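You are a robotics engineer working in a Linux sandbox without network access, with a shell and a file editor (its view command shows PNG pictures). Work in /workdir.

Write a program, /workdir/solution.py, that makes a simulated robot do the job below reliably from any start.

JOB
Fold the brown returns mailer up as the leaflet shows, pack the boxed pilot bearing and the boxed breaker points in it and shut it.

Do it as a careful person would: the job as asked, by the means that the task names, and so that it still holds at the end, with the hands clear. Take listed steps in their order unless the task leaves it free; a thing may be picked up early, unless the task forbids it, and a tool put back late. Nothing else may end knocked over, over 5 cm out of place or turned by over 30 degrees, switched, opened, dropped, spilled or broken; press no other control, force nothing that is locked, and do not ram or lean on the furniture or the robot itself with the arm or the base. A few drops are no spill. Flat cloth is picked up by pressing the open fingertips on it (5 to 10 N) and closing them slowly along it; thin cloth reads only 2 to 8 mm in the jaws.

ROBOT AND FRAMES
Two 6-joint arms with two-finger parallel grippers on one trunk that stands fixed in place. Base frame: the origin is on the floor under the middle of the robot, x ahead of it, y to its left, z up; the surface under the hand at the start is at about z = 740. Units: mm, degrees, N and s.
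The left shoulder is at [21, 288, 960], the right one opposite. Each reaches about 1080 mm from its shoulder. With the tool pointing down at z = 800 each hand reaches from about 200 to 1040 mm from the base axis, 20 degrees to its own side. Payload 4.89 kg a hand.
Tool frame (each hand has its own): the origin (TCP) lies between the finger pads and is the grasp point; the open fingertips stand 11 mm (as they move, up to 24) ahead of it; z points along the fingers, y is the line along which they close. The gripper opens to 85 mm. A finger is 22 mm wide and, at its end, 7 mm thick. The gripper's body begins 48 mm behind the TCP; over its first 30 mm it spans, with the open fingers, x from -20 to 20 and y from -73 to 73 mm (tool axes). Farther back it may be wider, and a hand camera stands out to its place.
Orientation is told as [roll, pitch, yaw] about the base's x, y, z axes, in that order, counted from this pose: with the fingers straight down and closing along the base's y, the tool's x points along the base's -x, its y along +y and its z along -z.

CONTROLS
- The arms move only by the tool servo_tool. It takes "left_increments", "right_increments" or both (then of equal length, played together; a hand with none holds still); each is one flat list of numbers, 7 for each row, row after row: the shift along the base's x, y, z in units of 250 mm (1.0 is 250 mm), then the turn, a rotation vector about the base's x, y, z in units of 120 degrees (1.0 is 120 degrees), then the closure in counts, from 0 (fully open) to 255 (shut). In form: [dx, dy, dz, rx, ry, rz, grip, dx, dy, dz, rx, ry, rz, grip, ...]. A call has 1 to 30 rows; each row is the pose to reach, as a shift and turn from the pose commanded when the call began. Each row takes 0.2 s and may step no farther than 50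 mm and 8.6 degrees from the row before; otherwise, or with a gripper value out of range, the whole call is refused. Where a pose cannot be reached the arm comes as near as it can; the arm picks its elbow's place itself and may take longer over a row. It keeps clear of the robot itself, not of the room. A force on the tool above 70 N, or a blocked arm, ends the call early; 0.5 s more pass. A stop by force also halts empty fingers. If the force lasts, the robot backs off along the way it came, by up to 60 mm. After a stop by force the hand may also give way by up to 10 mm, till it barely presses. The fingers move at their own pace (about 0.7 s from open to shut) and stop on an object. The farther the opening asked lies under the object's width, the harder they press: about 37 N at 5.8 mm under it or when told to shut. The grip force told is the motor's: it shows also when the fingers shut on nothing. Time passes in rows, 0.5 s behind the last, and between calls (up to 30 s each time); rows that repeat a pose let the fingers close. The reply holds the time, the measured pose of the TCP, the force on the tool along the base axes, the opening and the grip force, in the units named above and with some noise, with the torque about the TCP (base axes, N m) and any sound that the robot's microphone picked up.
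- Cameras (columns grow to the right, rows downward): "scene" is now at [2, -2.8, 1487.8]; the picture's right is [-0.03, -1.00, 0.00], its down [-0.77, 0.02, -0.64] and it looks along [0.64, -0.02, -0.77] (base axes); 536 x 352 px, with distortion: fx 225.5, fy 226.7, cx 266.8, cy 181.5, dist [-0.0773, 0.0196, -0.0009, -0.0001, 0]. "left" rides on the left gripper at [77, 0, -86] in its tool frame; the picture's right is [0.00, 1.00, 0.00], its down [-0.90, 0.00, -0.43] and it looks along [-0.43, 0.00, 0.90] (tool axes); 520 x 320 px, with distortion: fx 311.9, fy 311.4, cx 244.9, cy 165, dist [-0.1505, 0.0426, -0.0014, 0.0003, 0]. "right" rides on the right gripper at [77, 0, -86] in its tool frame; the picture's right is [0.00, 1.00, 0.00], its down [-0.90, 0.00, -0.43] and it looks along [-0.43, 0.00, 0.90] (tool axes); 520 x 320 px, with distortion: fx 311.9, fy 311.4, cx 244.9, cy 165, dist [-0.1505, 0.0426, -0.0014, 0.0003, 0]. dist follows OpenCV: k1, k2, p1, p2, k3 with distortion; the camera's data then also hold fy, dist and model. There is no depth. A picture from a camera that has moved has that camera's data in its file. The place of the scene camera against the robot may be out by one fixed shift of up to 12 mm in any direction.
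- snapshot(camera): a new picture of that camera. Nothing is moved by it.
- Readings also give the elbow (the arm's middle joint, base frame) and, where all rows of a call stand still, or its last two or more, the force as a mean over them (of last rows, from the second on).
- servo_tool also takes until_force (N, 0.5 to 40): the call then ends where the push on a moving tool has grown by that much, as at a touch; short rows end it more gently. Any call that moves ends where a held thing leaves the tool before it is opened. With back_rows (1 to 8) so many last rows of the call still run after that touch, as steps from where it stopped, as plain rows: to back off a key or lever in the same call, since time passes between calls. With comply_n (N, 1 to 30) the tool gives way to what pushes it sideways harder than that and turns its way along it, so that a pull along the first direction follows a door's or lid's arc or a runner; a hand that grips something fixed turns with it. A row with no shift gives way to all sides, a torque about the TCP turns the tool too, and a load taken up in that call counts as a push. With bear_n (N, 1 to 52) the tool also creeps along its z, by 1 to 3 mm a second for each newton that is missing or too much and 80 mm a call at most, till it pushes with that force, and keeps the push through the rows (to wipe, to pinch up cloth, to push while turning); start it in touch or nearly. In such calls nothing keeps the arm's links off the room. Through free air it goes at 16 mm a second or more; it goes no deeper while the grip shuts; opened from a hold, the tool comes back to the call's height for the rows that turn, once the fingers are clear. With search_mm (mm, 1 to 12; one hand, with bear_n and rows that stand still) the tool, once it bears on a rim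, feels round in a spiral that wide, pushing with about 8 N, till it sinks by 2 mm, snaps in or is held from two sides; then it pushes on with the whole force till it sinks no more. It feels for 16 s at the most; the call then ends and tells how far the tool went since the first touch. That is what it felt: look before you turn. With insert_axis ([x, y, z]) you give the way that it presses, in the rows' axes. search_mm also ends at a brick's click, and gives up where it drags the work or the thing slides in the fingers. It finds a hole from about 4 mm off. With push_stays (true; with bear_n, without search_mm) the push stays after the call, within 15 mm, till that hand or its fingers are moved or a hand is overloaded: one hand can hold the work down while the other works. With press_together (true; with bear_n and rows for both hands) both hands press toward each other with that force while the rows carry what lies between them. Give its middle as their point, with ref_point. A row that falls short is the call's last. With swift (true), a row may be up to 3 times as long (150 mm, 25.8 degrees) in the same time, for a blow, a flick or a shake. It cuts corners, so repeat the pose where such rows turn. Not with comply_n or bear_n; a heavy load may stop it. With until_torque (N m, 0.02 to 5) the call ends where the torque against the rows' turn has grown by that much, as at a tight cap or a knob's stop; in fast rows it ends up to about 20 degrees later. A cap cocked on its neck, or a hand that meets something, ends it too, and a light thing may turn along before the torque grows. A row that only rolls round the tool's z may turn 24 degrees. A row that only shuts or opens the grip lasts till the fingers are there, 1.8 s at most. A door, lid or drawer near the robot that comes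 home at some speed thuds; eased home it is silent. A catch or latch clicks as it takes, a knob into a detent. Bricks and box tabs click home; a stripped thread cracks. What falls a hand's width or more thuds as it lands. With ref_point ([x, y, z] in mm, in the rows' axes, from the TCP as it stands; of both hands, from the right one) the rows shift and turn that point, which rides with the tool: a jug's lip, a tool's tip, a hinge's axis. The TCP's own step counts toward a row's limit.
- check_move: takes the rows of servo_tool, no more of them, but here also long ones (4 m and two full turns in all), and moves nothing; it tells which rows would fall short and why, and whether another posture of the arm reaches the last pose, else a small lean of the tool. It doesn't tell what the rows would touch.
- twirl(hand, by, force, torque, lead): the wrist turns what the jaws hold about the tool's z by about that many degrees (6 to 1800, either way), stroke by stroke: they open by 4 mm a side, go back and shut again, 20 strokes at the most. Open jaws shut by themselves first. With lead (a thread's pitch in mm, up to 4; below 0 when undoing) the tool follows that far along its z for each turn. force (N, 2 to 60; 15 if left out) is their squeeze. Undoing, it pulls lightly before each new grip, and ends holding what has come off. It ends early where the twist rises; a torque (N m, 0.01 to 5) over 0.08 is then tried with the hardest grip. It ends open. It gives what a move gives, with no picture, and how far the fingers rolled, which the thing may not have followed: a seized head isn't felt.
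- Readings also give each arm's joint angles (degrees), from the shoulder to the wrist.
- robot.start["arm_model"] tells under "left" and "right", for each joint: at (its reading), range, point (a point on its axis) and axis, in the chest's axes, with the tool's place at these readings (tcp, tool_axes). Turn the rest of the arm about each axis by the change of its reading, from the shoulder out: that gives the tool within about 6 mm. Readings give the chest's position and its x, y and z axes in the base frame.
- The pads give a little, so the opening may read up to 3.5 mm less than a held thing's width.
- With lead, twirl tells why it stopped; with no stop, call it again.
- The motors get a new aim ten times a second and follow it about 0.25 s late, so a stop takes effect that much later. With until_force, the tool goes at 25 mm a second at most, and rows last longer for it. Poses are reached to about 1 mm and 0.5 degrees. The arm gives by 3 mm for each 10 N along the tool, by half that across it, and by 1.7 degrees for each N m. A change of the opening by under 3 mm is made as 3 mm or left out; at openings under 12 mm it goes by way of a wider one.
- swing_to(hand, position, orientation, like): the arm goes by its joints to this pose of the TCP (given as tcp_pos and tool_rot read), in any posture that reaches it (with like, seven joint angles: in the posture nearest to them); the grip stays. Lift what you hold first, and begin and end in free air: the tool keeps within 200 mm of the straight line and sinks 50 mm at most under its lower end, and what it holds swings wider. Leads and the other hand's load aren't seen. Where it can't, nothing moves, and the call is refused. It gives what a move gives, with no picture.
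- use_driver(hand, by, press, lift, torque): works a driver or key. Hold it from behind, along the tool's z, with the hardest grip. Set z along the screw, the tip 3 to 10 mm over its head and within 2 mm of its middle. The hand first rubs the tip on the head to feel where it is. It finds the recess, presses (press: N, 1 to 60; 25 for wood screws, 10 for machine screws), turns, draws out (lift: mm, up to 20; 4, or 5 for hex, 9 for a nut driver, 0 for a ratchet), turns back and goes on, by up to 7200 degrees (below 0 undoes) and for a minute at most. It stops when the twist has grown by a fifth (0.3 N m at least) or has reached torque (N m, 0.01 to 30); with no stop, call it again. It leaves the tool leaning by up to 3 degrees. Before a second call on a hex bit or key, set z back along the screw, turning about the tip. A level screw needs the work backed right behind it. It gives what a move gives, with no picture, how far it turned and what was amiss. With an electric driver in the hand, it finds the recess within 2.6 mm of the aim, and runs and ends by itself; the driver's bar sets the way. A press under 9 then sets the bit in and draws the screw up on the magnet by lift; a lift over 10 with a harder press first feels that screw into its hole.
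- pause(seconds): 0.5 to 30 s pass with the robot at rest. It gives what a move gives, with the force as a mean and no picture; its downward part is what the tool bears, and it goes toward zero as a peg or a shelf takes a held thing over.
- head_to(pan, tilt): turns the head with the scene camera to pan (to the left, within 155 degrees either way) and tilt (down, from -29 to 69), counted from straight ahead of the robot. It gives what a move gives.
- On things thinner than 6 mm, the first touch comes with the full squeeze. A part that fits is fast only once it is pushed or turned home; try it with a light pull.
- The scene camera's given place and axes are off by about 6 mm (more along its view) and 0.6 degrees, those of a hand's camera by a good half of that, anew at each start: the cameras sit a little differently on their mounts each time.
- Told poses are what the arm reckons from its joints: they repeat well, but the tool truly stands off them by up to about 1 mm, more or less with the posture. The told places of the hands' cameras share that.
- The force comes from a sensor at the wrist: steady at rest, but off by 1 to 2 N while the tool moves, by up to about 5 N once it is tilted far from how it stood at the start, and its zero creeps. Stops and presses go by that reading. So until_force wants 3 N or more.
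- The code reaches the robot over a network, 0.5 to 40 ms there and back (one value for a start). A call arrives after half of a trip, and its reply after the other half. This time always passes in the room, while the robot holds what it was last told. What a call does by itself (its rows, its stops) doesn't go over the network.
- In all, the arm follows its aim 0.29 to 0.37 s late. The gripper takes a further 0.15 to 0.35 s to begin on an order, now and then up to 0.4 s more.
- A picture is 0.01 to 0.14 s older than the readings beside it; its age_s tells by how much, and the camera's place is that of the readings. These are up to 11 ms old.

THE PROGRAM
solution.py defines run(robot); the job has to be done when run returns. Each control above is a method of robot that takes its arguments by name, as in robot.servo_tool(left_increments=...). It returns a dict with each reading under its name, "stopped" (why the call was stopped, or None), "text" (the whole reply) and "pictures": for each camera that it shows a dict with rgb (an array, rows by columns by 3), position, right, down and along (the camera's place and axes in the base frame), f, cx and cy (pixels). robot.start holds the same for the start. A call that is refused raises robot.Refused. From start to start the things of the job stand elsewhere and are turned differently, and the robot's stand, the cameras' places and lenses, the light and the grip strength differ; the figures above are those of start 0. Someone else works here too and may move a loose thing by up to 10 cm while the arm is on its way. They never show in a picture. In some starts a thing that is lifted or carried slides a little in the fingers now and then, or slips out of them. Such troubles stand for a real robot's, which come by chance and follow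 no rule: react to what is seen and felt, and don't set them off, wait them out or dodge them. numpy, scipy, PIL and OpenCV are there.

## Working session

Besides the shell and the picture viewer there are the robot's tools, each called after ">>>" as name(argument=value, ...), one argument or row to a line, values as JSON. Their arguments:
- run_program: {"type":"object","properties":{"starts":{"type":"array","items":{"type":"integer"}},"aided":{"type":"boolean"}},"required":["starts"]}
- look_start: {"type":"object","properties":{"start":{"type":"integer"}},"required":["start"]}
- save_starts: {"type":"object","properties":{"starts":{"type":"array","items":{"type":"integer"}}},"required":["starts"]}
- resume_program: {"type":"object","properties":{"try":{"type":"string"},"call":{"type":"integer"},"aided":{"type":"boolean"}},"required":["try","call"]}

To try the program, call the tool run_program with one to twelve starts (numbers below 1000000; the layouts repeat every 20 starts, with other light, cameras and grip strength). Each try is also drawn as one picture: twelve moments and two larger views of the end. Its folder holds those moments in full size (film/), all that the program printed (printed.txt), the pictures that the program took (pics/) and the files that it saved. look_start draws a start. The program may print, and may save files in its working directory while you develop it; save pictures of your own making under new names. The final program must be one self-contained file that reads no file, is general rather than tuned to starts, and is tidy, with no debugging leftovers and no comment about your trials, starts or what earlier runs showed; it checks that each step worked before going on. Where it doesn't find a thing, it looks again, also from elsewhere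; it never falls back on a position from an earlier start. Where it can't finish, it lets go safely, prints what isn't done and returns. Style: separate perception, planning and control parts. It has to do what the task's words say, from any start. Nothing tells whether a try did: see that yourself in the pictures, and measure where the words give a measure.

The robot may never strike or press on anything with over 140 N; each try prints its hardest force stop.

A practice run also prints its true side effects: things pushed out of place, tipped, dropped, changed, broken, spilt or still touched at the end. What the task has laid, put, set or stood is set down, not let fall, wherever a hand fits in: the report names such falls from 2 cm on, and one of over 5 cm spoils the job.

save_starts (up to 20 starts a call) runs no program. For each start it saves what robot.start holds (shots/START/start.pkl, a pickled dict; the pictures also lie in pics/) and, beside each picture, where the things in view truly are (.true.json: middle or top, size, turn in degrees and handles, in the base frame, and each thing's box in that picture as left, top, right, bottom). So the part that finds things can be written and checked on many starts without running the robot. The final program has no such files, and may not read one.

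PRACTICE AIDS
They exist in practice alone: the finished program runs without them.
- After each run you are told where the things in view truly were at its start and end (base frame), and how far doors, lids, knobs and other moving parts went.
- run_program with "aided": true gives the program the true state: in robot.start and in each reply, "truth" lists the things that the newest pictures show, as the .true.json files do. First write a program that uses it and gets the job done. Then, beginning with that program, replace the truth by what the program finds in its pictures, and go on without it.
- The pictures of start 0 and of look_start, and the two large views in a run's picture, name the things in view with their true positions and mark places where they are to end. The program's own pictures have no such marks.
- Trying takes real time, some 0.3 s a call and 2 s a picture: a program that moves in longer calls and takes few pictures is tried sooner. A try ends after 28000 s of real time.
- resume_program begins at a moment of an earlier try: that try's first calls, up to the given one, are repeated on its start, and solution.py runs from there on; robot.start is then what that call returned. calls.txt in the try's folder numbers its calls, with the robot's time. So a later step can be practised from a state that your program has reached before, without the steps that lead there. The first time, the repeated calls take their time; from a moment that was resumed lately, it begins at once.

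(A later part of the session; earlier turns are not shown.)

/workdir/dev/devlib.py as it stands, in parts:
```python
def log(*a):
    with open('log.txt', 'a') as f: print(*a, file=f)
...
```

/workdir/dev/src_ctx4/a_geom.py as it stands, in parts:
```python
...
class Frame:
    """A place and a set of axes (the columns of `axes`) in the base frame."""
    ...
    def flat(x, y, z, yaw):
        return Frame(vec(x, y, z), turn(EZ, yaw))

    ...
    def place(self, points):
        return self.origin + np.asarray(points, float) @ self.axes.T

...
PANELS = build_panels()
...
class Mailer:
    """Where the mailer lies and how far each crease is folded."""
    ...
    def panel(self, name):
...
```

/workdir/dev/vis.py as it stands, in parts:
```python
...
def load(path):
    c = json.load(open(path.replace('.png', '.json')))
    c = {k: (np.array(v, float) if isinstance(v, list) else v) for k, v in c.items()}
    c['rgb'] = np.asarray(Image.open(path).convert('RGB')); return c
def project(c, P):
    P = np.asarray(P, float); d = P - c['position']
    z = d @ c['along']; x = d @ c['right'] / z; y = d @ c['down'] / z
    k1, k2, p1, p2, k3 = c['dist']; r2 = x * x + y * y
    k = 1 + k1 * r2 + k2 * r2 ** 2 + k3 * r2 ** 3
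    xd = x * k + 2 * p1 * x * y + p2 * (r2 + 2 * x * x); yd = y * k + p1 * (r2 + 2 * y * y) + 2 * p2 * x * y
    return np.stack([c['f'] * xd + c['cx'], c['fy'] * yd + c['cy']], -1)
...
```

```bash
cd /workdir && for f in e2 e4 e5 e6 e7 e8 devlib; do echo "#### $f"; cat dev/$f.py; done
```

```text
#### e2
def run(robot):
    H = Hands(robot); m = true_mailer(H)
    pin = pin_pose(m, 'left', (5, 20))
    E = edge_lift(m, 'front', WALL, 30, 1, 80, 8)
    H.move({'left': [pin.moved(120 * EZ), pin.moved(8 * EZ)], 'right': [E.beside.moved(100 * EZ), E.beside.moved(20 * EZ)]})
    H.move({'left': [pin.moved(-15 * EZ)], 'right': [E.beside]}, step=8, settle=2); st(H, 'press'); tip(H, 'right', m)
    H.go('right', *E.bite, step=5, settle=2); st(H, 'bite')
    H.go('right', *E.lift, step=9); st(H, 'lifted')
    H.go('right', *E.release, step=12); st(H, 'released')
    g = front_grip(m, 'right', 46, 40)
    away = Pose(vec(560, 330, 950), pin.axes, 85)
    H.move({'left': [pin.moved(30 * EZ), away], 'right': [H.pose['right'].backed(8), g.backed(45)]}); st(H, 'pre')
    H.go('right', g, step=12); H.jaws(SHUT, 'right'); st(H, 'grip')
    if H.width('right') < 1: return
    H.go('right', *[front_grip(m, 'right', a) for a in sweep(46, 80, 7)]); st(H, 'up')
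    m = Mailer(Frame.flat(520, -50, 740, 0))
    H.go('right', front_grip(m, 'right', 80), step=12, twist=4); st(H, 'carried')
    m = m.folded({'front': 80})
    E = edge_lift(m, 'left back ear', EAR, -25, 1, 75, 7)
    H.go('left', E.beside.moved(100 * EZ), E.beside.moved(20 * EZ)); H.go('left', E.beside, step=8, settle=2); st(H, 'beside'); tip(H, 'left', m)
    H.go('left', *E.bite, step=5, settle=2); st(H, 'bite')
    H.go('left', *E.lift, step=9); st(H, 'lifted')
    H.go('left', *E.release, step=12); st(H, 'released')
    g = back_ear_grip(m, 'left', 0, 52, 40)
    H.go('left', H.pose['left'].backed(15), g.backed(45)); st(H, 'pre')
    H.go('left', g.backed(15), back_ear_grip(m, 'left', 0, 56, 26).backed(6), back_ear_grip(m, 'left', 0, 60, 10), step=8); H.jaws(SHUT, 'left'); st(H, 'grip')
    if H.width('left') < 1: return
    H.go('left', *[back_ear_grip(m, 'left', a, 60 * (1 - ramp(a, 10, 90))) for a in sweep(0, 96, 6)]); st(H, 'wall up')
    H.go('right', front_grip(m, 'right', 60)); H.go('right', H.pose['right'].opened(30), H.pose['right'].opened(30).backed(60), Pose(vec(480, -380, 930), H.pose['right'].axes, 30)); st(H, 'let go')
    nat = lambda a: -np.interp(a, (135, 143.5, 148.5, 155, 160, 170), (0, 13, 24, 34, 41, 56))
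    H.go('left', *[back_ear_grip(m, 'left', a, nat(a)) for a in sweep(96, 140, 5)], settle=1); st(H, 'over')
    for a in (146, 150, 154, 158, 162, 166):
        H.go('left', *[back_ear_grip(m, 'left', b, nat(b)) for b in (a - 2, a)], settle=1); st(H, 'over %d' % a); log('    ', H.torque('left'))
        if np.linalg.norm(H.force('left')) > 22: break
    snap(H)
    H.go('left', *[back_ear_grip(m, 'left', b, nat(b)) for b in sweep(a, 92, 5)]); st(H, 'back')
    H.jaws(30, 'left'); H.go('left', H.pose['left'].backed(60)); st(H, 'free')
#### e4
def run(robot):
    H = resumed(robot); m = Mailer(Frame.flat(519, -51, 740, 0), {'front': 75, 'back': 88})
    g = front_grip(m, 'right', 55, 54)
    H.move({'left': [H.pose['left'].moved(vec(0, 60, 80))], 'right': [g.backed(35).moved(30 * EZ), g.backed(35)]})
    H.go('right', g, step=15); H.jaws(SHUT, 'right'); H.go('right', *[front_grip(m, 'right', a) for a in sweep(55, 75, 7)]); st(H, 'grip')
    for wall in ('back', 'front'):
        push, leave = ear_push(m, 'left', wall)
        H.go('left', push[0].moved(vec(0, 40, 40)), push[0]); H.go('left', *push[1:11], step=15); st(H, wall + ' half')
        H.go('left', *push[11:], step=12); st(H, wall + ' pushed')
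        H.go('left', *leave, step=25); st(H, wall + ' left')
    N = wall_nudge(m, 'left'); H.go('left', N[0].moved(vec(0, 30, 30)), *N[:2]); H.go('left', N[2], step=8, settle=1); st(H, 'nudge'); H.go('left', *N[3:], step=20); st(H, 'nudged')
    edge = m.frame.at(0, -HALF_WIDTH, 0); Q = turn(m.frame.axes[:, 0], 10)
    up = Mailer(Frame(edge + Q @ (m.frame.origin - edge), Q @ m.frame.axes))
    S = lambda *a: side_pose(m, 'left', *a)
    H.move({'right': [front_grip(up, 'right', 60)], 'left': [S(170, 80, 50), S(150, 9, 50)]}, step=30); st(H, 'raised')
    H.go('left', S(112, 9, 50), step=15); st(H, 'under')
    arc = lambda a: S(112 * cosd(a) + 8 * sind(a), 1.5 + 112 * sind(a) - 8 * cosd(a), np.interp(a, (20, 90), (50, 25)))
    H.move({'right': [front_grip(m, 'right', 80)], 'left': [arc(25)]}, step=10); st(H, 'down')
    H.move({'right': [front_grip(m, 'right', 90)], 'left': [arc(a) for a in sweep(25, 90, 7)]}); st(H, 'arc90')
    def over(a, r=38): return S(-3 - r * sind(a) + 8 * cosd(a), 64.5 + r * cosd(a) + 8 * sind(a), np.interp(a, (0, 75), (25, 0)))
    H.go('left', *[over(a) for a in sweep(0, 75, 10)]); st(H, 'over')
    H.go('left', *[S(-36, 80, 0, w) for w in sweep(0, 66, 8)], settle=2); st(H, 'opened')
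    H.go('left', S(-36, 76, 10, 66), S(-36, 70, 20, 60), S(-36, 66, 20, 50), step=4, twist=4, settle=1); st(H, 'tilt')
    H.go('left', S(-36, 50, 12, 44), step=4); st(H, 'd50')
    H.go('left', S(-34, 32, 0, 38), step=4); st(H, 'd30')
    for w in (28, 20, 14, 10, 4):
        H.go('left', S(2.5 - max(w, 10), 32, 0, max(w, 10)).opened(w), settle=2); st(H, 'w%d' % w)
    H.go('left', S(-18, 32, 0, 30), settle=3); st(H, 'open'); snap(H, 'left')
#### e5
def run(robot):
    H = resumed(robot, left=28); m = Mailer(Frame.flat(520, -51, 740, 0), {'front': 90, 'back': 88})
    S = lambda *a: side_pose(m, 'left', *a)
    H.move({'right': [front_grip(m, 'right', 90)], 'left': [S(2.5 - 28, 32, 0, 28)]})
    H.go('left', S(2.5 - 28, 13, 0, 28), step=6, settle=1); st(H, 'z13')
    H.go('left', *[S(2.5 - w, 13, 0, w) for w in (24, 20, 16, 12)], S(-7.5, 13, 0, 10).opened(0), settle=4); st(H, 'shut'); log(H.reading['text'])
    H.go('left', S(-15, 13, 0, 24), S(-15, 90, 0, 24)); H.go('left', S(-3.4, 80, 0, 0), settle=3); st(H, 'above')
    for z in (68, 66, 64, 62, 60, 58, 55, 52):
        H.go('left', S(-3.4, z, 0, 0), step=3, settle=2); st(H, 'z%d' % z); tip(H, 'left', m)
    H.go('left', S(-3.4, 90, 0, 0), settle=3); st(H, 'up')
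    H.go('left', S(-30, 130, 0, 80), settle=3); snap(H, 'left')
#### e6
def run(robot):
    H = resumed(robot); m = Mailer(Frame.flat(520, -50, 740, 0), {'front': 90, 'back': 88})
    g = front_grip(m, 'left', 90, 30)
    H.move({'right': [front_grip(m, 'right', 90)], 'left': [g.backed(60).moved(30 * EZ), g.backed(45)]})
    H.go('left', g, step=20); H.jaws(SHUT, 'left'); st(H, 'both')
    H.jaws(24, 'right'); H.go('right', H.pose['right'].backed(70)); st(H, 'handed')
    for wall in ('front', 'back'):
        push, leave = ear_push(m, 'right', wall)
        H.go('right', push[0].moved(vec(0, -40, 40)), push[0]); H.go('right', *push[1:], step=15); st(H, wall + ' pushed')
        H.go('right', *leave, step=25); st(H, wall + ' left')
    R = side_roll(m, 'right')
    H.move({'left': [front_grip(tipped(m, 'right', 7), 'left', 90)], 'right': R.beside}, step=30); st(H, 'raised')
    H.go('right', *R.under, step=15); st(H, 'under')
    H.move({'left': [front_grip(m, 'left', 90)], 'right': R.start}, step=10); st(H, 'down')
    H.go('right', *R.over); st(H, 'over')
    H.go('right', *R.astride, step=6, twist=5); st(H, 'astride')
    H.go('right', *R.squeeze, settle=4); st(H, 'squeezed')
    rim = rim_pose(m, 'right')
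    H.go('right', *R.leave, rim.moved(14 * EZ), settle=2); st(H, 'above')
    H.go('right', rim.moved(-7 * EZ), step=4, settle=2); st(H, 'pressed')
    H.go('right', rim.moved(60 * EZ)); st(H, 'done'); snap(H)
#### e7
def run(robot):
    H = resumed(robot); m = Mailer(Frame.flat(521, -50, 740, 0), {'front': 90, 'back': 90})
    rim = rim_pose(m, 'right')
    H.move({'left': [front_grip(m, 'left', 90)], 'right': [rim.moved(5 * EZ)]})
    H.go('right', rim.moved(-11 * EZ), step=4, settle=2); st(H, 'pressed')
    H.go('right', rim.moved(60 * EZ)); H.jaws(24, 'left'); H.go('left', H.pose['left'].backed(70), Pose(vec(600, 300, 950), TOOL_DOWN, 85)); st(H, 'free')
    for hand, (x, y, yaw), w, off, tilt in (('right', (590, -372, -87), 36, 42, 20), ('left', (669, 228, -38 + 180), 52, 25, 14)):
        axes = tool_axes(-EZ, vec(cosd(yaw), sind(yaw), 0))
        g = tip_pose(vec(x, y, 740 + ITEM_TIP_HEIGHT), axes, w).opened(w + 24)
        H.go(hand, g.backed(110), g.backed(25)); H.go(hand, g, step=12); H.jaws(SHUT, hand); st(H, 'picked')
        p = item_rest(m, hand, off, w, tilt).opened(SHUT)
        gate = Pose(m.frame.at(-25, SIDES[hand] * 240, 120), p.axes, SHUT); H.go(hand, g.opened(SHUT).backed(60), gate, p.backed(100).moved(-20 * EX), p.backed(85), step=30); st(H, 'carried')
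        H.go(hand, p.backed(15), step=20); H.go(hand, p, step=5, settle=1); st(H, 'down')
        H.go(hand, p.opened(w + 7), settle=3); st(H, 'released')
        H.go(hand, p.opened(w + 7).backed(20), p.opened(w + 7).backed(110), step=15); st(H, 'out'); r = snap(H, hand)
        log([(t['name'][6:], m.frame.local(t['centre']).round(), t['yaw'], t['tilt']) for t in r['truth'] if 'boxed' in t['name']])
        H.go(hand, H.pose[hand].moved(-25 * EX), Pose(vec(490, SIDES[hand] * 300 - 50, 900), TOOL_DOWN, 40))
    for side in ('right', 'left'):
        holder = OTHER[side]; g = side_grip(m, holder, 30); push, leave = wing_push(m, side)
        H.go(holder, g.backed(60).moved(30 * EZ), g.backed(45)); H.go(holder, g, step=15); H.jaws(SHUT, holder); st(H, 'held')
        if side == 'left': H.jaws(30, side); H.go(side, H.pose[side].backed(60), H.pose[side].backed(60).moved(vec(0, 120, 30)))
        H.go(side, push[0].moved(vec(0, SIDES[side] * 30, 30)), push[0]); H.go(side, *push[1:11], step=15); st(H, 'wing half')
        H.go(side, *push[11:], step=12, settle=1); st(H, 'wing pushed')
        H.go(side, *leave, step=25); st(H, 'wing left')
    snap(H)
#### e8
def run(robot):
    H = resumed(robot, right=0); m = Mailer(Frame.flat(521, -50, 740, 0), {'front': 90, 'back': 90})
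    H.jaws(26, 'right'); pin = rim_pin(m, 'right'); g = tuck_grip(m, 'left', 0, 0, 36)
    H.move({'right': [H.pose['right'].backed(50), pin.backed(70), pin.moved(15 * EZ)], 'left': [H.pose['left'].backed(40).moved(100 * EZ), g.backed(70), g.backed(60)]}); st(H, 'near')
    H.move({'right': [pin.moved(-14 * EZ)], 'left': [g]}, step=10, settle=1); H.jaws(SHUT, 'left'); st(H, 'pinned')
    H.go('left', *[tuck_grip(m, 'left', -40 * t / 112, t) for t in sweep(0, 112, 10)]); st(H, 'tuck')
    H.go('left', *[tuck_grip(m, 'left', np.interp(k, (0, 1), (-40, 5)), np.interp(k, (0, 1), (112, 55))) for k in np.linspace(0, 1, 8)]); st(H, 'unfold')
    H.jaws(40, 'left'); H.go('left', H.pose['left'].backed(55)); st(H, 'let go')
    p = ridge_pose(m, 'left', -14, 58, -30, 85, 25)
    H.go('left', H.pose['left'].moved(70 * EZ), p.moved(85 * EZ), p.moved(30 * EZ)); H.go('left', p, step=10); st(H, 'astride')
    for lid, tuck, lean, w, reach in ((15, 58, -30, 85, 25), (32, 58, -30, 85, 25), (34, 58, -22, 70, None), (40, 76, -10, 62, None), (46, 96, 4, 57, None), (51, 107, 13, 50, None), (58, 108, 20, 44, None), (68, 106, 27, 38, None), (72, 100, 24, 60, 28), (80, 95, 12, 60, 28), (88, 90, 5, 60, 28), (93, 90, 5, 60, 28), (96, 90, 5, 60, 28)):
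        H.go('left', ridge_pose(m, 'left', lid, tuck, lean, w, reach), step=8, twist=4, settle=1); st(H, 'lid %d %d' % (lid, tuck))
    H.go('left', H.pose['left'].moved(15 * EZ), step=4); st(H, 'up')
    H.go('left', H.pose['left'].moved(80 * EZ)); st(H, 'up')
    H.go('right', pin.moved(10 * EZ), pin.backed(80)); st(H, 'clear'); H.reading = robot.pause(seconds=10); st(H, 'later'); snap(H); snap(H, 'left')
#### devlib
def log(*a):
    with open('log.txt', 'a') as f: print(*a, file=f)
TN = {'inner wall': 'inner', 'wall top': 'top', 'outer wall': 'outer', 'lid wing': 'wing', 'front wall': 'front', 'back wall': 'back', 'tuck flap': 'tuck', 'brown returns mailer ': ''}
TRUE = {}; SHOWN = {}
def absorb(r):
    for t in r.get('truth') or []:
        n = t['name']
        if 'now' in t:
            for a, b in TN.items(): n = n.replace(a, b)
            TRUE[n] = t['now']
        elif 'centre' in t: TRUE['@' + n] = t
    return {n for n in []}
def true_mailer(H):
    absorb(H.reading); t = TRUE['@brown returns mailer']
    return Mailer(Frame.flat(t['centre'][0], t['centre'][1], 740, t['yaw'] + 90), {k: v for k, v in TRUE.items() if k[0] != '@'})
def sh(n): return n.replace('left ', 'L').replace('right ', 'R').replace('front ear', 'fe').replace('back ear', 'be')
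def st(H, tag, r=None):
    r = r or H.reading; old = dict(TRUE); TRUE.clear(); absorb(r); now = dict(TRUE); TRUE.update({**old, **now})
    t = now.get('@brown returns mailer'); L = H.reading
    a = ' '.join('%s=%.0f' % (sh(k), v) for k, v in sorted(now.items()) if k[0] != '@' and abs(v) > 1 and abs(v - SHOWN.get(k, 0)) >= 1.5 or k[0] != '@' and abs(v - SHOWN.get(k, 0)) >= 1.5)
    SHOWN.update({k: v for k, v in now.items() if k[0] != '@' and abs(v - SHOWN.get(k, 0)) >= 1.5})
    snd = [l for l in L['text'].split('\n') if any(w in l.lower() for w in ('sound', 'click', 'heard', 'thud'))]
    log('%-14s t=%.0f' % (tag, L['time_s']), *['%s F%s w%.1f' % (h[0], np.round(L[h + '_wrist_force']).astype(int).tolist(), L[h + '_grip_width']) for h in ('left', 'right')], a, '|', t and (np.array(t['centre']).astype(int).tolist(), t['yaw'] + 90, t['tilt']))
def snap(H, cam='scene'):
    r = H.robot.snapshot(camera=cam); absorb(r); return r
def tip(H, h, m):
    p = H.measured(h); w = H.width(h)
    log('    tips', *[m.frame.local(p.position + p.axes @ vec(0, y, tip_length(w))).round(1) for y in (-w / 2, w / 2)], 'err', (p.position - H.pose[h].position).round(1), round(turn_between(p, H.pose[h]), 1))
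def resumed(robot, **openings):
    H = Hands(robot)
    for h in SIDES:
        H.pose[h] = H.aim[h] = H.pose[h].opened(openings.get(h, 0 if H.width(h) < 4 else H.width(h)))
    return H
def heard(r):
    x = {k: v for k, v in r.items() if k not in KNOWN and not k.startswith(('left', 'right', 'stop'))}
    snd = [l for l in r['text'].split('\n') if any(w in l.lower() for w in ('sound', 'click', 'heard', 'thud', 'microph'))]
    if x or snd: log('  ** t=%.1f' % r['time_s'], snd, str(x)[:200])
KNOWN = ('time_s', 'stopped', 'text', 'pictures', 'truth', 'chest position', 'chest axes', 'head pan, tilt')
```

```bash
cd /workdir && cat dev/model.py dev/vis.py dev/build.py; ls shots/0 shots/0/pics; cat shots/0/pics/000_scene.true.json; cat shots/0/pics/000_scene.json
```

```text
"""offline kinematics + clearance + drawing"""
import sys, pickle; sys.path.insert(0, '/workdir/src')
from a_geom import *
from scipy.spatial import cKDTree
from PIL import Image
S0 = pickle.load(open('/workdir/shots/0/start.pkl', 'rb')); AM = S0['arm_model']; CH = vec(0, 0, 960)
IDX = [0, 1, 3, 4, 5, 6]
def fk(h, q, full=False):
    m = AM[h]; R = np.eye(3); t = np.zeros(3); ax = []; pt = []
    for k, i in enumerate(IDX):
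        a = R @ vec(*m['axis'][i]); p = R @ vec(*m['point'][i]) + t; ax.append(a); pt.append(p + CH)
        Q = turn(a, q[k] - m['at'][i]); R = Q @ R; t = Q @ (t - p) + p
    P = R @ vec(*m['tcp']) + t + CH; A = R @ np.array(m['tool_axes']).T
    return (P, A, ax, pt) if full else (P, A)
def q0(h): return np.array(AM[h]['at'])[IDX]
def ik(h, P, A, q):
    q = q.copy()
    for it in range(60):
        p, a, ax, pt = fk(h, q, True)
        e = np.r_[P - p, 200 * Rotation.from_matrix(A @ a.T).as_rotvec()]
        if np.linalg.norm(e) < 0.3: break
        J = np.array([np.r_[np.cross(x, p - o), 200 * x] for x, o in zip(ax, pt)]).T
        d = np.degrees(np.linalg.solve(J.T @ J + 30 * np.eye(6), J.T @ e)); q += d * min(1, 15 / np.abs(d).max())
    return q, np.linalg.norm(e)
def margin(h, q):
    r = np.array(AM[h]['range'])[IDX]; return np.minimum(q - r[:, 0], r[:, 1] - q).min()
def box_pts(x, y, z, d=4):
    g = [np.linspace(a, b, max(2, int(np.ceil((b - a) / d)) + 1)) for a, b in (x, y, z)]
    P = np.stack(np.meshgrid(*g), -1).reshape(-1, 3)
    on = sum(np.isclose(P[:, i], a) | np.isclose(P[:, i], b) for i, (a, b) in enumerate((x, y, z))) > 0
    return P[on]
def link(p, q, r, hw, d=4):
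    p, q = vec(*p), vec(*q); u = unit(q - p); n = vec(-u[1], u[0]); L = np.linalg.norm(q - p)
    o = [p + u * t + n * s * r for t in np.arange(0, L, d) for s in (-1, 1)] + [c + r * vec(cosd(a), sind(a)) for c in (p, q) for a in range(0, 360, 45)]
    return np.array([(x, a, b) for a, b in o for x in np.linspace(-hw, hw, 5)])
def cyl(r, z0, z1, d=8):
    return np.array([(r * cosd(a), r * sind(a), z) for z in np.arange(z0, z1 + 1, d) for a in range(0, 360, 15)])
_G = {}
def gripper(w):
    w = round(w)
    if w in _G: return _G[w]
    sn = (w / 2 - 5.7) / 57.5; a = np.degrees(np.arcsin(sn)); J = vec(13.2 + 57.5 * sn, -77.6 + 57.5 * cosd(a)); q = 40 - a
    C2 = J + (18, -6.5); C1 = vec(30.6, -83.6) + 31.8 * vec(cosd(q - 7.4), sind(q - 7.4))
    pad = box_pts((-11, 11), (w / 2, w / 2 + 7), (J[1] + 7, J[1] + 44.5), 3)
    lk = np.vstack([link((13.2, -77.6), J, 6, 19), link(J, C2, 6, 13.5), link(C1, C2, 6, 13), link(J + (4, 8), J + (1, 36), 2.5, 8), link(J + (5, 8), C2, 4, 13)])
    mir = lambda P: np.vstack([P, P * [1, -1, 1]])
    body = np.vstack([box_pts((-20, 20), (-20, 20), (-80, -63), 6), box_pts((-30, 30), (-36, 36), (-105, -80), 8), cyl(38, -175, -105)])
    Rc = turn(EY, -25.5); cam = np.vstack([box_pts((-13, 13), (-15, 15), (-26, 0), 5) @ Rc.T + (76, 0, -90), link((0, -125), (0, -112), 3, 1) + (50, 0, 0)])
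    _G[w] = {'pad': mir(pad), 'link': mir(lk), 'body': body, 'cam': cam}
    return _G[w]
def capsule(a, b, r, d=14):
    u = unit(b - a); v = unit(np.cross(u, vec(.3, .5, .8))); n = np.cross(u, v)
    return np.array([a + u * t + r * (v * cosd(k) + n * sind(k)) for t in np.linspace(0, np.linalg.norm(b - a), int(np.linalg.norm(b - a) / d) + 2) for k in range(0, 360, 30)])
def arm_pts(h, q):
    P, A, ax, pt = fk(h, q, True); z = A[:, 2]
    w3 = P - z * 242; w2 = w3 - ax[4] * ((w3 - pt[4]) @ ax[4])
    lat = w2 - pt[3]; e = pt[2]
    return np.vstack([capsule(P - z * 150, w3 - z * 58, 40), capsule(w3, w2 + unit(w2 - w3) * 58, 40), capsule(w2, pt[3] - unit(lat) * 45, 40), capsule(pt[3], e, 45), capsule(e + ax[2] * 0, pt[1] + (e - pt[1]) * 0.1, 60, 30)])
def hand_pts(pose): return {k: pose.position + v @ pose.axes.T for k, v in gripper(pose.opening).items()}
def panel_dist(m, name, P):
    L = m.panel(name).local(P); O = PANELS[name].outline; a = O; b = np.roll(O, -1, 0); e = b - a
    d = L[:, None, :2] - a; t = np.clip((d * e).sum(-1) / np.maximum((e * e).sum(-1), 1e-9), 0, 1)
    dist = np.linalg.norm(d - t[..., None] * e, axis=-1).min(1)
    y = L[:, 1:2]; x = L[:, 0:1]
    cross = ((a[:, 1] > y) != (b[:, 1] > y)) & (x < a[:, 0] + (y - a[:, 1]) * e[:, 0] / np.where(e[:, 1] == 0, 1e-9, e[:, 1]))
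    dist[cross.sum(1) % 2 == 1] = 0
    return np.hypot(dist, np.maximum(np.abs(L[:, 2]) - 1.5, 0))
class Checker:
    def __init__(s): s.q = {h: q0(h) for h in SIDES}; s.pose = {h: Pose(*fk(h, q0(h)), 85) for h in SIDES}
    def move(s, h, pose):
        a = s.pose[h]; rv = Rotation.from_matrix(pose.axes @ a.axes.T).as_rotvec(); n = int(np.degrees(np.linalg.norm(rv)) / 15) + 1
        for k in range(1, n + 1):
            s.q[h], err = ik(h, a.position + (pose.position - a.position) * k / n, Rotation.from_rotvec(rv * k / n).as_matrix() @ a.axes, s.q[h])
        s.pose[h] = pose; return err
    def check(s, tag, m, poses, limit=8, quiet=False, skip={}):
        out = []; pts = {}
        for h, pose in poses.items():
            err = s.move(h, pose); G = hand_pts(pose); G['arm'] = arm_pts(h, s.q[h]); pts[h] = np.vstack(list(G.values()))
            t = '%s q=%s' % (h[0], s.q[h].round().astype(int).tolist()) + (' IKERR %.0f' % err if err > 1 else '') + (' LIMIT %.0f' % margin(h, s.q[h]) if margin(h, s.q[h]) < 8 else '')
            w3 = pose.position - pose.axes[:, 2] * 242
            if s.q[h][2] > 157 or s.q[h][3] > 256 or (w3[0] < 225 and w3[2] < 935): t += ' BODY'
            for k, P in G.items():
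                zt = P[:, 2].min() - m.frame.origin[2]
                if zt < (25 if k in ('cam', 'arm', 'body') else limit): t += ' %s/table=%.0f' % (k, zt)
                P = P[np.linalg.norm(P - m.frame.origin, axis=1) < 330]
                if len(P):
                    for name in PANELS:
                        d = panel_dist(m, name, P).min()
                        if d < limit and not (k in ('pad', 'link') and any(x in name for x in skip.get(h, ()))): t += ' %s/%s=%.0f' % (k, name.replace('left ', 'L').replace('right ', 'R').replace(' ', ''), d)
            out.append(t)
        if len(pts) == 2:
            d = cKDTree(pts['left']).query(pts['right'])[0].min()
            if d < 60: out.append('HANDS %.0f' % d)
        if not quiet: print(tag, ' | '.join(out))
        s.pts = pts; s.m = m
    def draw(s, views=((0, 90), (0, 0), (90, 0), (35, 30)), scale=0.9, size=420):
        ims = []
        for az, el in views:
            f = turn(EZ, az) @ vec(cosd(el), 0, -sind(el)); r = turn(EZ, az) @ -EY; d = np.cross(f, r); c = s.m.frame.at(0, 0, 90)
            pr = lambda P: np.c_[(P - c) @ r, (P - c) @ d] * scale + size / 2
            im = np.full((size, size, 3), 255, np.uint8)
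            for h, P in s.pts.items():
                for u, v in pr(P).astype(int):
                    if 0 <= u < size and 0 <= v < size: im[v, u] = (0, 0, 200) if h == 'left' else (0, 130, 0)
            for name, part in PANELS.items():
                cv2.polylines(im, [pr(s.m.panel(name).place(np.c_[part.outline, np.zeros(len(part.outline))])).astype(np.int32)], True, (220, 60, 0), 1)
            ims.append(im)
        return np.hstack(ims)
def save(ims, name): Image.fromarray(np.vstack(ims)).save('/workdir/pics/' + name)
import numpy as np, cv2, json, glob
from PIL import Image
def load(path):
    c = json.load(open(path.replace('.png', '.json')))
    c = {k: (np.array(v, float) if isinstance(v, list) else v) for k, v in c.items()}
    c['rgb'] = np.asarray(Image.open(path).convert('RGB')); return c
def project(c, P):
    P = np.asarray(P, float); d = P - c['position']
    z = d @ c['along']; x = d @ c['right'] / z; y = d @ c['down'] / z
    k1, k2, p1, p2, k3 = c['dist']; r2 = x * x + y * y
    k = 1 + k1 * r2 + k2 * r2 ** 2 + k3 * r2 ** 3
    xd = x * k + 2 * p1 * x * y + p2 * (r2 + 2 * x * x); yd = y * k + p1 * (r2 + 2 * y * y) + 2 * p2 * x * y
    return np.stack([c['f'] * xd + c['cx'], c['fy'] * yd + c['cy']], -1)
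def plane(c, o, eu, ev, ur, vr, s, grid=10, gamma=1.0):
    u = np.arange(ur[0], ur[1], 1 / s); v = np.arange(vr[0], vr[1], 1 / s)
    U, W = np.meshgrid(u, v)
    uv = project(c, np.array(o, float) + U[..., None] * np.array(eu, float) + W[..., None] * np.array(ev, float)).astype('float32')
    im = cv2.remap(c['rgb'], uv[..., 0], uv[..., 1], cv2.INTER_CUBIC)
    im = (255 * (im / 255.) ** gamma).astype('uint8')
    if grid:
        o2 = im.copy()
        for a in range(int(np.ceil(ur[0] / grid)) * grid, int(ur[1]), grid):
            x = int(round((a - ur[0]) * s)); cv2.line(o2, (x, 0), (x, im.shape[0]), (255, 0, 0) if a % 50 == 0 else (0, 0, 255), 1)
            if a % 20 == 0: cv2.putText(im, str(a), (x - 8, 10), 0, 0.35, (255, 255, 0), 1); cv2.putText(o2, str(a), (x - 8, 10), 0, 0.35, (255, 255, 0), 1)
        for a in range(int(np.ceil(vr[0] / grid)) * grid, int(vr[1]), grid):
            y = int(round((a - vr[0]) * s)); cv2.line(o2, (0, y), (im.shape[1], y), (255, 0, 0) if a % 50 == 0 else (0, 0, 255), 1)
            if a % 20 == 0: cv2.putText(im, str(a), (0, y + 3), 0, 0.35, (255, 255, 0), 1); cv2.putText(o2, str(a), (0, y + 3), 0, 0.35, (255, 255, 0), 1)
        im = cv2.addWeighted(im, 0.75, o2, 0.25, 0)
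    return im
import sys, glob, re
# usage: build.py EXPERIMENT.py | build.py final | build.py dev
mode = sys.argv[1]; out = []
parts = sorted(glob.glob('/workdir/src/*.py'))
for f in parts:
    t = ''.join(l for l in open(f) if not re.match(r'from [a-z]_\w+ import', l))
    if mode == 'final': t = ''.join(l for l in t.splitlines(True) if not l.rstrip().endswith('# dev'))
    out.append(t.strip('\n') + '\n')
if mode != 'final':
    out.append(open('/workdir/dev/devlib.py').read())
    if mode != 'dev': out.append(open(mode).read())
open('/workdir/solution.py', 'w').write('\n\n'.join(out))
compile(open('/workdir/solution.py').read(), 'solution.py', 'exec')
shots/0:
pics
start.pkl

shots/0/pics:
000_left.json
000_left.png
000_left.true.json
000_right.json
000_right.png
000_right.true.json
000_scene.json
000_scene.png
000_scene.true.json
{"time_s": 0.0, "things": [{"name": "brown returns mailer", "centre": [596.0, -83.0, 741.0], "size": [176.0, 103.0, 3.0], "yaw": -93.0, "tilt": 0, "foot_top_z": [740.0, 743.0], "box": [260, 178, 304, 199]}, {"name": "boxed pilot bearing", "centre": [669.0, 228.0, 749.0], "size": [52.0, 52.0, 19.0], "yaw": -128.0, "tilt": 0, "foot_top_z": [740.0, 759.0], "box": [200, 168, 218, 183]}, {"name": "brown returns mailer inside", "top": [600.0, -83.0, 743.0], "size": [132.0, 76.0], "yaw": -93.0}, {"name": "boxed breaker points", "centre": [590.0, -372.0, 749.0], "size": [56.0, 36.0, 18.0], "yaw": -87.0, "tilt": 0, "foot_top_z": [740.0, 758.0], "box": [343, 181, 359, 191]}, {"name": "brown returns mailer left inner wall", "centre": [606.0, 106.0, 741.0], "handles": [[607.0, 129.0, 741.0]], "moves": "turns", "axis": [1.0, -0.05, 0.0], "pivot": [604.0, 75.0, 741.0], "now": -0.0, "shut_open": [90.0, 0.0], "box": [228, 179, 245, 198]}, {"name": "brown returns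 mailer left wall top", "centre": [604.0, 72.0, 741.0], "moves": "turns", "axis": [1.0, -0.05, 0.0], "pivot": [604.0, 68.0, 741.0], "now": -0.0, "shut_open": [90.0, 0.0], "box": [243, 179, 246, 198]}, {"name": "brown returns mailer left front ear", "centre": [520.0, 29.0, 741.0], "handles": [[525.0, 46.0, 741.0]], "moves": "turns", "axis": [1.0, -0.05, 0.0], "pivot": [516.0, 7.0, 741.0], "now": -0.0, "shut_open": [90.0, 0.0], "box": [248, 199, 261, 211]}, {"name": "brown returns mailer left outer wall", "centre": [602.0, 37.0, 741.0], "moves": "turns", "axis": [1.0, -0.05, 0.0], "pivot": [600.0, 6.0, 741.0], "now": -0.0, "shut_open": [90.0, 0.0], "box": [245, 178, 261, 199]}, {"name": "brown returns mailer right inner wall", "centre": [586.0, -271.0, 741.0], "handles": [[584.0, -294.0, 741.0]], "moves": "turns", "axis": [-1.0, 0.05, 0.0], "pivot": [587.0, -240.0, 741.0], "now": -0.0, "shut_open": [90.0, 0.0], "box": [318, 180, 336, 198]}, {"name": "brown returns mailer right wall top", "centre": [587.0, -237.0, 741.0], "moves": "turns", "axis": [-1.0, 0.05, 0.0], "pivot": [588.0, -234.0, 741.0], "now": -0.0, "shut_open": [90.0, 0.0], "box": [316, 179, 321, 198]}, {"name": "brown returns mailer left back ear", "centre": [683.0, 20.0, 741.0], "handles": [[680.0, 38.0, 741.0]], "moves": "turns", "axis": [1.0, -0.05, 0.0], "pivot": [684.0, -2.0, 741.0], "now": 0.0, "shut_open": [90.0, 0.0], "box": [251, 168, 262, 178]}, {"name": "brown returns mailer right outer wall", "centre": [589.0, -202.0, 741.0], "moves": "turns", "axis": [-1.0, 0.05, 0.0], "pivot": [591.0, -171.0, 741.0], "now": -0.0, "shut_open": [90.0, 0.0], "box": [302, 178, 320, 199]}, {"name": "brown returns mailer front wall", "centre": [513.0, -78.0, 741.0], "moves": "turns", "axis": [0.05, 1.0, 0.0], "pivot":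 [544.0, -80.0, 741.0], "now": 0.0, "shut_open": [90.0, 0.0], "box": [260, 198, 305, 212]}, {"name": "brown returns mailer right back ear", "centre": [671.0, -194.0, 741.0], "handles": [[667.0, -211.0, 741.0]], "moves": "turns", "axis": [-1.0, 0.05, 0.0], "pivot": [675.0, -172.0, 741.0], "now": 0.0, "shut_open": [90.0, 0.0], "box": [300, 168, 312, 179]}, {"name": "brown returns mailer right front ear", "centre": [508.0, -186.0, 741.0], "handles": [[511.0, -203.0, 741.0]], "moves": "turns", "axis": [-1.0, 0.05, 0.0], "pivot": [507.0, -163.0, 741.0], "now": -0.0, "shut_open": [90.0, 0.0], "box": [303, 198, 316, 211]}, {"name": "brown returns mailer left lid wing", "centre": [765.0, 9.0, 741.0], "handles": [[776.0, 31.0, 741.0]], "moves": "turns", "axis": [1.0, -0.05, 0.0], "pivot": [762.0, -14.0, 741.0], "now": 0.0, "shut_open": [90.0, 0.0], "box": [253, 154, 264, 167]}]}{"position": [2.0, -2.8, 1487.8], "right": [-0.0314, -0.9995, 0.0], "down": [-0.7704, 0.0242, -0.6371], "along": [0.6368, -0.02, -0.7708], "f": 225.5, "cx": 266.8, "cy": 181.5, "fy": 226.7, "dist": [-0.0773, 0.0196, -0.0009, -0.0001, 0], "model": "radial", "age_s": 0.046}
```

View /workdir/pics/all_top.png

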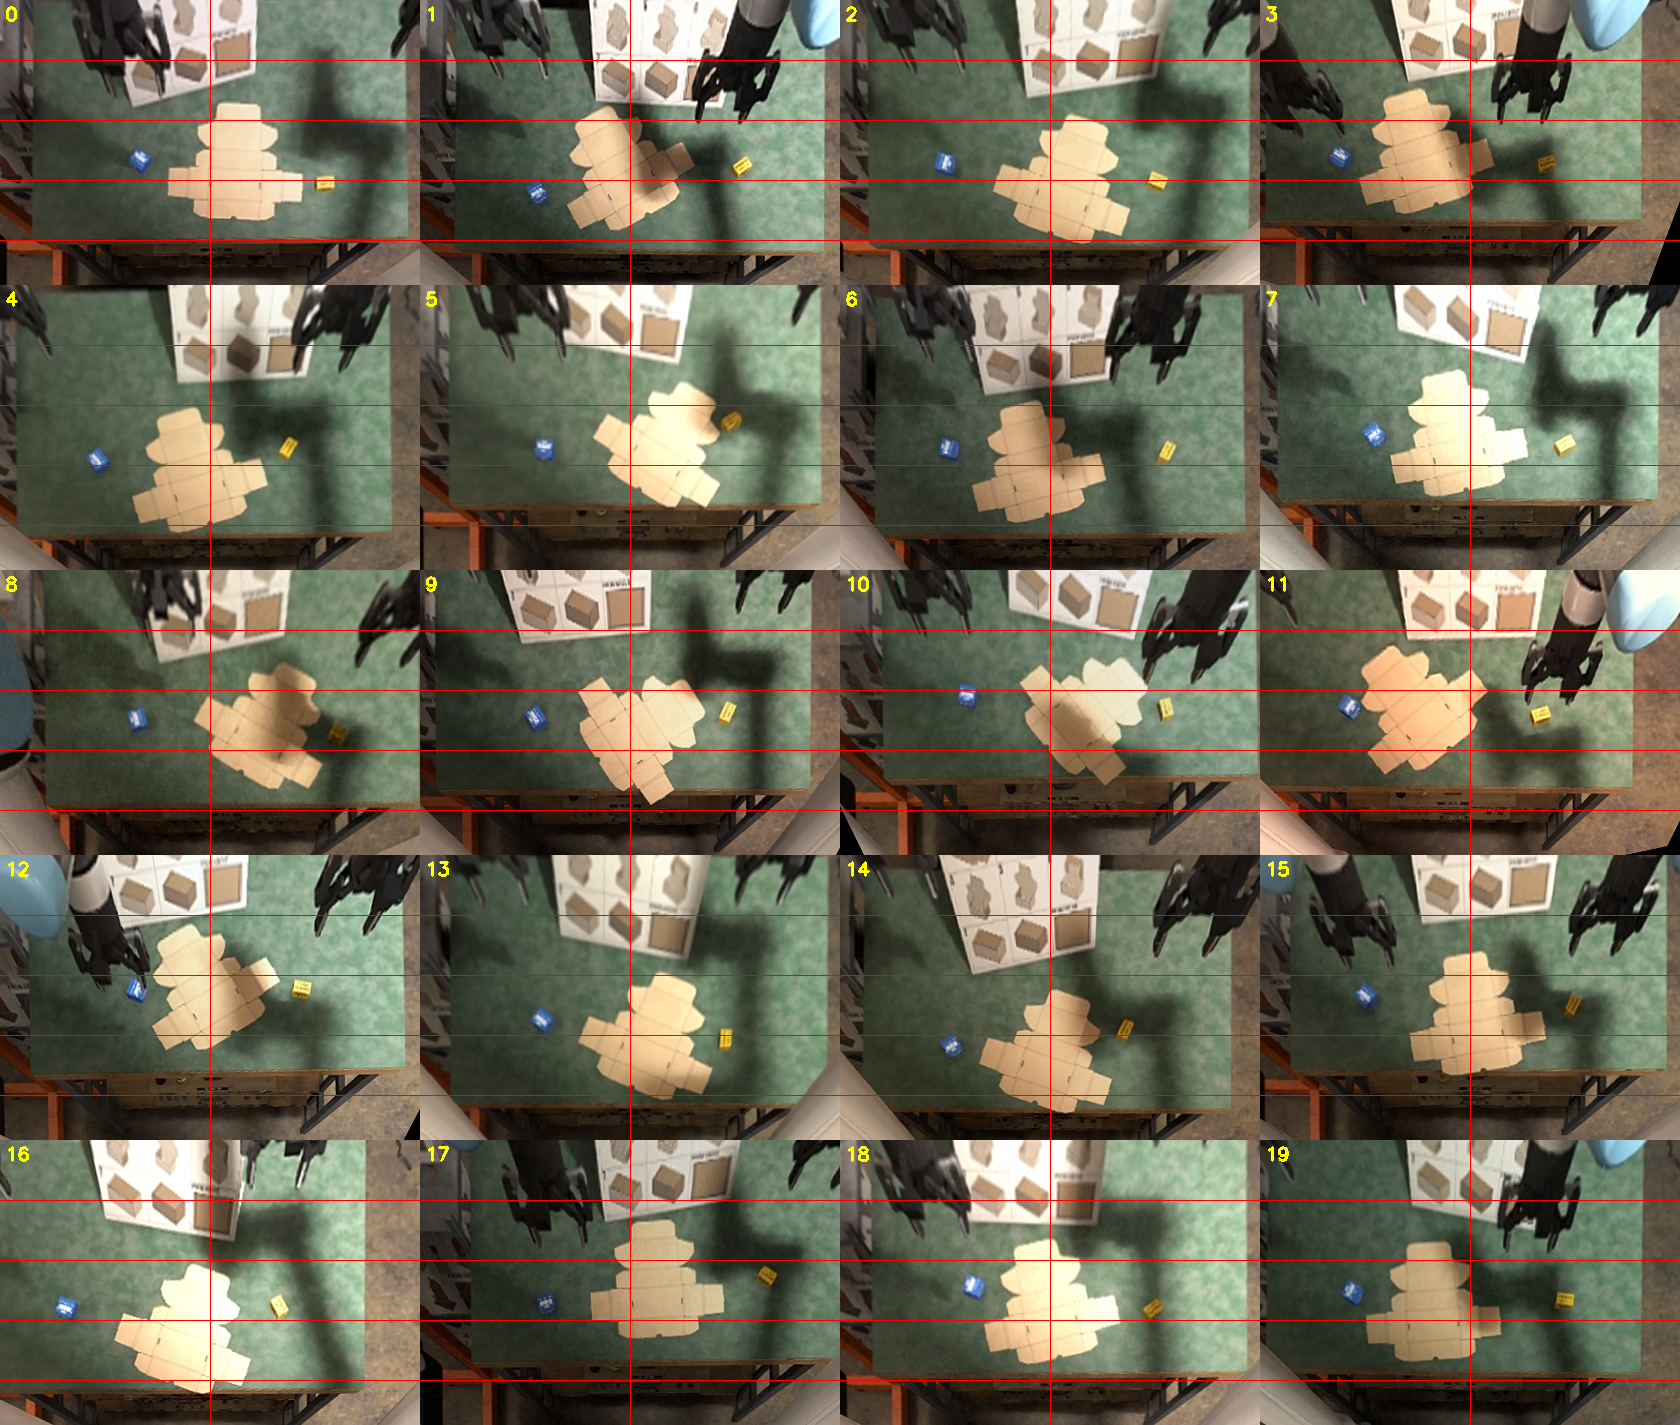

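```bash
cd /workdir && cat > dev/col.py <<'EOF'
import sys; sys.path[:0]=['/workdir/src','/workdir/dev']
from a_geom import *
import vis, json
np.set_printoptions(precision=2,suppress=True,linewidth=200)
def feat(rgb):
    l=np.log(cv2.GaussianBlur(rgb.astype('f4'),(0,0),0.8)+4); return np.dstack([l[...,0]-l[...,1], l[...,2]-l[...,1], l[...,1]])
def mask(c,polys,er):
    m=np.zeros(c['rgb'].shape[:2],'u1')
    for P in polys:
        if ((P-c['position'])@c['along']).min()>30: cv2.fillPoly(m,[vis.project(c,P).round().astype('i4')],1)
    return (cv2.erode(m,np.ones((er,er),'u1')) if er>0 else cv2.dilate(m,np.ones((-er,-er),'u1')))>0
for s in range(20):
    T={t['name']:t for t in json.load(open(f'shots/{s}/pics/000_scene.true.json'))['things']}
    t=T['brown returns mailer']; m=Mailer(Frame.flat(*t['centre'][:2],740,t['yaw']+90))
    polys=[m.panel(n).place(np.c_[p.outline,np.zeros(len(p.outline))]) for n,p in PANELS.items()]
    out='%2d z%d '%(s,t['foot_top_z'][0])
    for cam in ('scene','left','right'):
        c=vis.load(f'shots/{s}/pics/000_{cam}.png'); F=feat(c['rgb'])
        card=mask(c,polys,9); ring=mask(c,polys,-41)&~mask(c,polys,-13)
        if card.sum()<200: out+=' | none'; continue
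        tab=np.median(F[ring],0); out+=' | T%s C%s'%(tab[:2],np.percentile(F[card][:,0]-tab[0],(25,75)))
    print(out)
EOF
python3 dev/col.py; python3 - <<'EOF'
import json
for s in range(20):
    T={t['name']:t for t in json.load(open(f'/workdir/shots/{s}/pics/000_scene.true.json'))['things']}
    print(s,[(t['centre'][:2],t['yaw']) for n,t in T.items() if n in('brown returns mailer','boxed pilot bearing','boxed breaker points')], {tuple(t['size']) for n,t in T.items() if n.startswith('boxed')}=={(52,52,19),(56,36,18)})
EOF
```

```text
 0 z740  | T[-0.1  -0.15] C[0.21 0.28] | T[-0.15 -0.16] C[0.24 0.31] | T[-0.15 -0.16] C[0.27 0.31]
 1 z740  | T[-0.14 -0.17] C[0.31 0.35] | T[-0.09 -0.18] C[0.28 0.32] | T[-0.17 -0.14] C[0.33 0.36]
 2 z740  | T[-0.14 -0.22] C[0.26 0.32] | T[-0.14 -0.2 ] C[0.25 0.31] | T[-0.17 -0.21] C[0.28 0.31]
 3 z740  | T[-0.1  -0.24] C[0.3  0.33] | T[-0.11 -0.21] C[0.3  0.33] | T[-0.11 -0.22] C[0.31 0.34]
 4 z740  | T[-0.12 -0.23] C[0.27 0.32] | T[-0.15 -0.2 ] C[0.3  0.32] | T[-0.13 -0.22] C[0.31 0.34]
 5 z740  | T[-0.1  -0.22] C[0.11 0.2 ] | T[-0.12 -0.18] C[0.16 0.26] | T[-0.11 -0.22] C[0.24 0.3 ]
 6 z740  | T[-0.1  -0.22] C[0.31 0.33] | T[-0.11 -0.19] C[0.31 0.33] | T[-0.08 -0.21] C[0.33 0.34]
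 7 z740  | T[-0.14 -0.19] C[0.14 0.26] | T[-0.14 -0.18] C[0.19 0.29] | T[-0.16 -0.17] C[0.17 0.22]
 8 z740  | T[-0.11 -0.25] C[0.3  0.37] | T[-0.14 -0.21] C[0.32 0.34] | T[-0.14 -0.21] C[0.33 0.39]
 9 z740  | T[-0.08 -0.22] C[0.19 0.28] | T[-0.09 -0.18] C[0.17 0.31] | T[-0.13 -0.18] C[0.27 0.32]
10 z740  | T[-0.12 -0.2 ] C[0.17 0.39] | T[-0.15 -0.19] C[0.31 0.41] | T[-0.13 -0.19] C[0.15 0.4 ]
11 z740  | T[-0.03 -0.27] C[0.21 0.32] | T[-0.14 -0.17] C[0.29 0.33] | T[-0.18 -0.2 ] C[0.3  0.34]
12 z740  | T[-0.14 -0.19] C[0.24 0.33] | T[-0.13 -0.2 ] C[0.25 0.34] | T[-0.11 -0.22] C[0.24 0.36]
13 z740  | T[-0.12 -0.25] C[0.27 0.31] | T[-0.17 -0.21] C[0.31 0.33] | T[-0.17 -0.23] C[0.33 0.35]
14 z740  | T[-0.08 -0.27] C[0.26 0.32] | T[-0.15 -0.19] C[0.15 0.18] | T[-0.16 -0.22] C[0.26 0.34]
15 z740  | T[-0.09 -0.27] C[0.27 0.31] | T[-0.12 -0.21] C[0.29 0.33] | T[-0.1  -0.24] C[0.32 0.34]
16 z740  | T[-0.1  -0.22] C[0.1  0.18] | T[-0.06 -0.2 ] C[0.06 0.17] | T[-0.11 -0.16] C[0.19 0.25]
17 z740  | T[-0.14 -0.21] C[0.28 0.32] | T[-0.14 -0.17] C[0.28 0.32] | T[-0.11 -0.19] C[0.24 0.31]
18 z740  | T[-0.09 -0.21] C[0.1  0.23] | T[-0.11 -0.2 ] C[0.16 0.31] | T[-0.16 -0.18] C[0.27 0.32]
19 z740  | T[-0.17 -0.25] C[0.32 0.35] | T[-0.12 -0.24] C[0.32 0.33] | T[-0.15 -0.22] C[0.33 0.35]
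0 [([596.0, -83.0], -93.0), ([669.0, 228.0], -128.0), ([590.0, -372.0], -87.0)] True
1 [([582.0, 0.0], -61.0), ([547.0, 309.0], 120.0), ([640.0, -365.0], -54.0)] True
2 [([512.0, -37.0], -109.0), ([618.0, 335.0], 164.0), ([566.0, -342.0], -112.0)] True
3 [([626.0, 154.0], -73.0), ([664.0, 433.0], -121.0), ([645.0, -235.0], 106.0)] True
4 [([509.0, 32.0], -74.0), ([605.0, 362.0], 39.0), ([637.0, -256.0], 147.0)] True
5 [([611.0, -100.0], -122.0), ([640.0, 268.0], -99.0), ([733.0, -344.0], -56.0)] True
6 [([539.0, 37.0], -76.0), ([644.0, 334.0], -14.0), ([631.0, -385.0], 153.0)] True
7 [([607.0, 46.0], -78.0), ([665.0, 317.0], 128.0), ([635.0, -292.0], -62.0)] True
8 [([616.0, -164.0], -121.0), ([681.0, 229.0], 14.0), ([638.0, -425.0], 63.0)] True
9 [([626.0, 7.0], -147.0), ([691.0, 300.0], 33.0), ([707.0, -319.0], -25.0)] True
10 [([687.0, -89.0], -141.0), ([778.0, 253.0], 79.0), ([728.0, -390.0], 15.0)] True
11 [([680.0, 132.0], -51.0), ([717.0, 385.0], 145.0), ([696.0, -237.0], 108.0)] True
12 [([690.0, -28.0], -60.0), ([730.0, 228.0], 158.0), ([724.0, -306.0], 77.0)] True
13 [([524.0, -52.0], -113.0), ([629.0, 281.0], 53.0), ([570.0, -309.0], -2.0)] True
14 [([492.0, 24.0], -108.0), ([566.0, 336.0], 123.0), ([625.0, -239.0], -26.0)] True
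15 [([577.0, -28.0], -81.0), ([700.0, 332.0], 51.0), ([668.0, -335.0], 153.0)] True
16 [([495.0, 93.0], -110.0), ([621.0, 462.0], 70.0), ([625.0, -217.0], -151.0)] True
17 [([659.0, -85.0], -87.0), ([654.0, 281.0], 104.0), ([731.0, -444.0], 55.0)] True
18 [([579.0, -6.0], -78.0), ([692.0, 248.0], -22.0), ([616.0, -333.0], 131.0)] True
19 [([567.0, 134.0], -85.0), ([659.0, 397.0], -29.0), ([645.0, -291.0], -96.0)] True
```

```bash
cd /workdir && ls runs | tail -5; ls runs/040*/ runs/040*/pics; tail -3 runs/040*/calls.txt | cut -c1-200; ls runs/*/pics/*.png | wc -l; python3 -c "
import pickle;S=pickle.load(open('shots/0/start.pkl','rb'));print(S.keys());print(S['pictures']['left'].keys());print(S['arm_model']['left']['range'])"; cat dev/c5.py
```

```text
036_start0
037_start0
038_start0
039_start0
040_start0
runs/040_start0/:
calls.txt
film
film.png
log.txt
pics
printed.txt
solution.py

runs/040_start0/pics:
206_scene.json
206_scene.png
207_left.json
207_left.png
160 350.0 s pause
161 350.0 s snapshot
162 350.1 s snapshot
135
dict_keys(['stopped', 'text', 'time_s', 'left_tcp_pos', 'left_tool_rot', 'left_wrist_force', 'left_torque', 'left_grip_width', 'left_grip_force', 'left_joint angles', 'left_elbow', 'right_tcp_pos', 'right_tool_rot', 'right_wrist_force', 'right_torque', 'right_grip_width', 'right_grip_force', 'right_joint angles', 'right_elbow', 'chest position', 'chest axes', 'head pan, tilt', 'pictures', 'arm_model'])
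dict_keys(['position', 'right', 'down', 'along', 'f', 'cx', 'cy', 'fy', 'dist', 'model', 'age_s', 'rgb'])
[[-170.0, 170.0], [-95.0, 112.0], [0.0, 0.0], [2.0, 164.0], [-66.0, 273.0], [-170.0, 170.0], [-175.0, 175.0]]
from model import *
from c_plan import *
A = {'front': 90, 'back': 90}
for sd in SIDES:
    for k in ('front ear', 'back ear', 'outer', 'top', 'inner'): A[sd + ' ' + k] = 90
W = ('ear', 'outer', 'top', 'inner')
for x in (510, 590):
  print(x); m = Mailer(Frame.flat(x, 0, 740, 0), A).folded({'right wing': 88}); C = Checker()
  for a in (-25, 90, 130, 175):
    C.check('wing %d' % a, m.folded({'left wing': max(a, 0)}), {'right': side_grip(m, 'right', 10 if a > 0 else 30), 'left': wing_pose(m, 'left', a)}, 14, skip={'right': W, 'left': ('wing',)})
  m = m.folded({'left wing': 88}); C = Checker()
  for lid, tuck in ((0, 0), (-20, 55), (-45, 110), (-35, 110), (10, 55)):
    C.check('tuck %d' % tuck, m.folded({'lid': lid, 'tuck': tuck}), {'right': rim_pin(m, 'right'), 'left': tuck_grip(m, 'left', lid, tuck, 3)}, 14, skip={'right': W, 'left': ('tuck',)})
```

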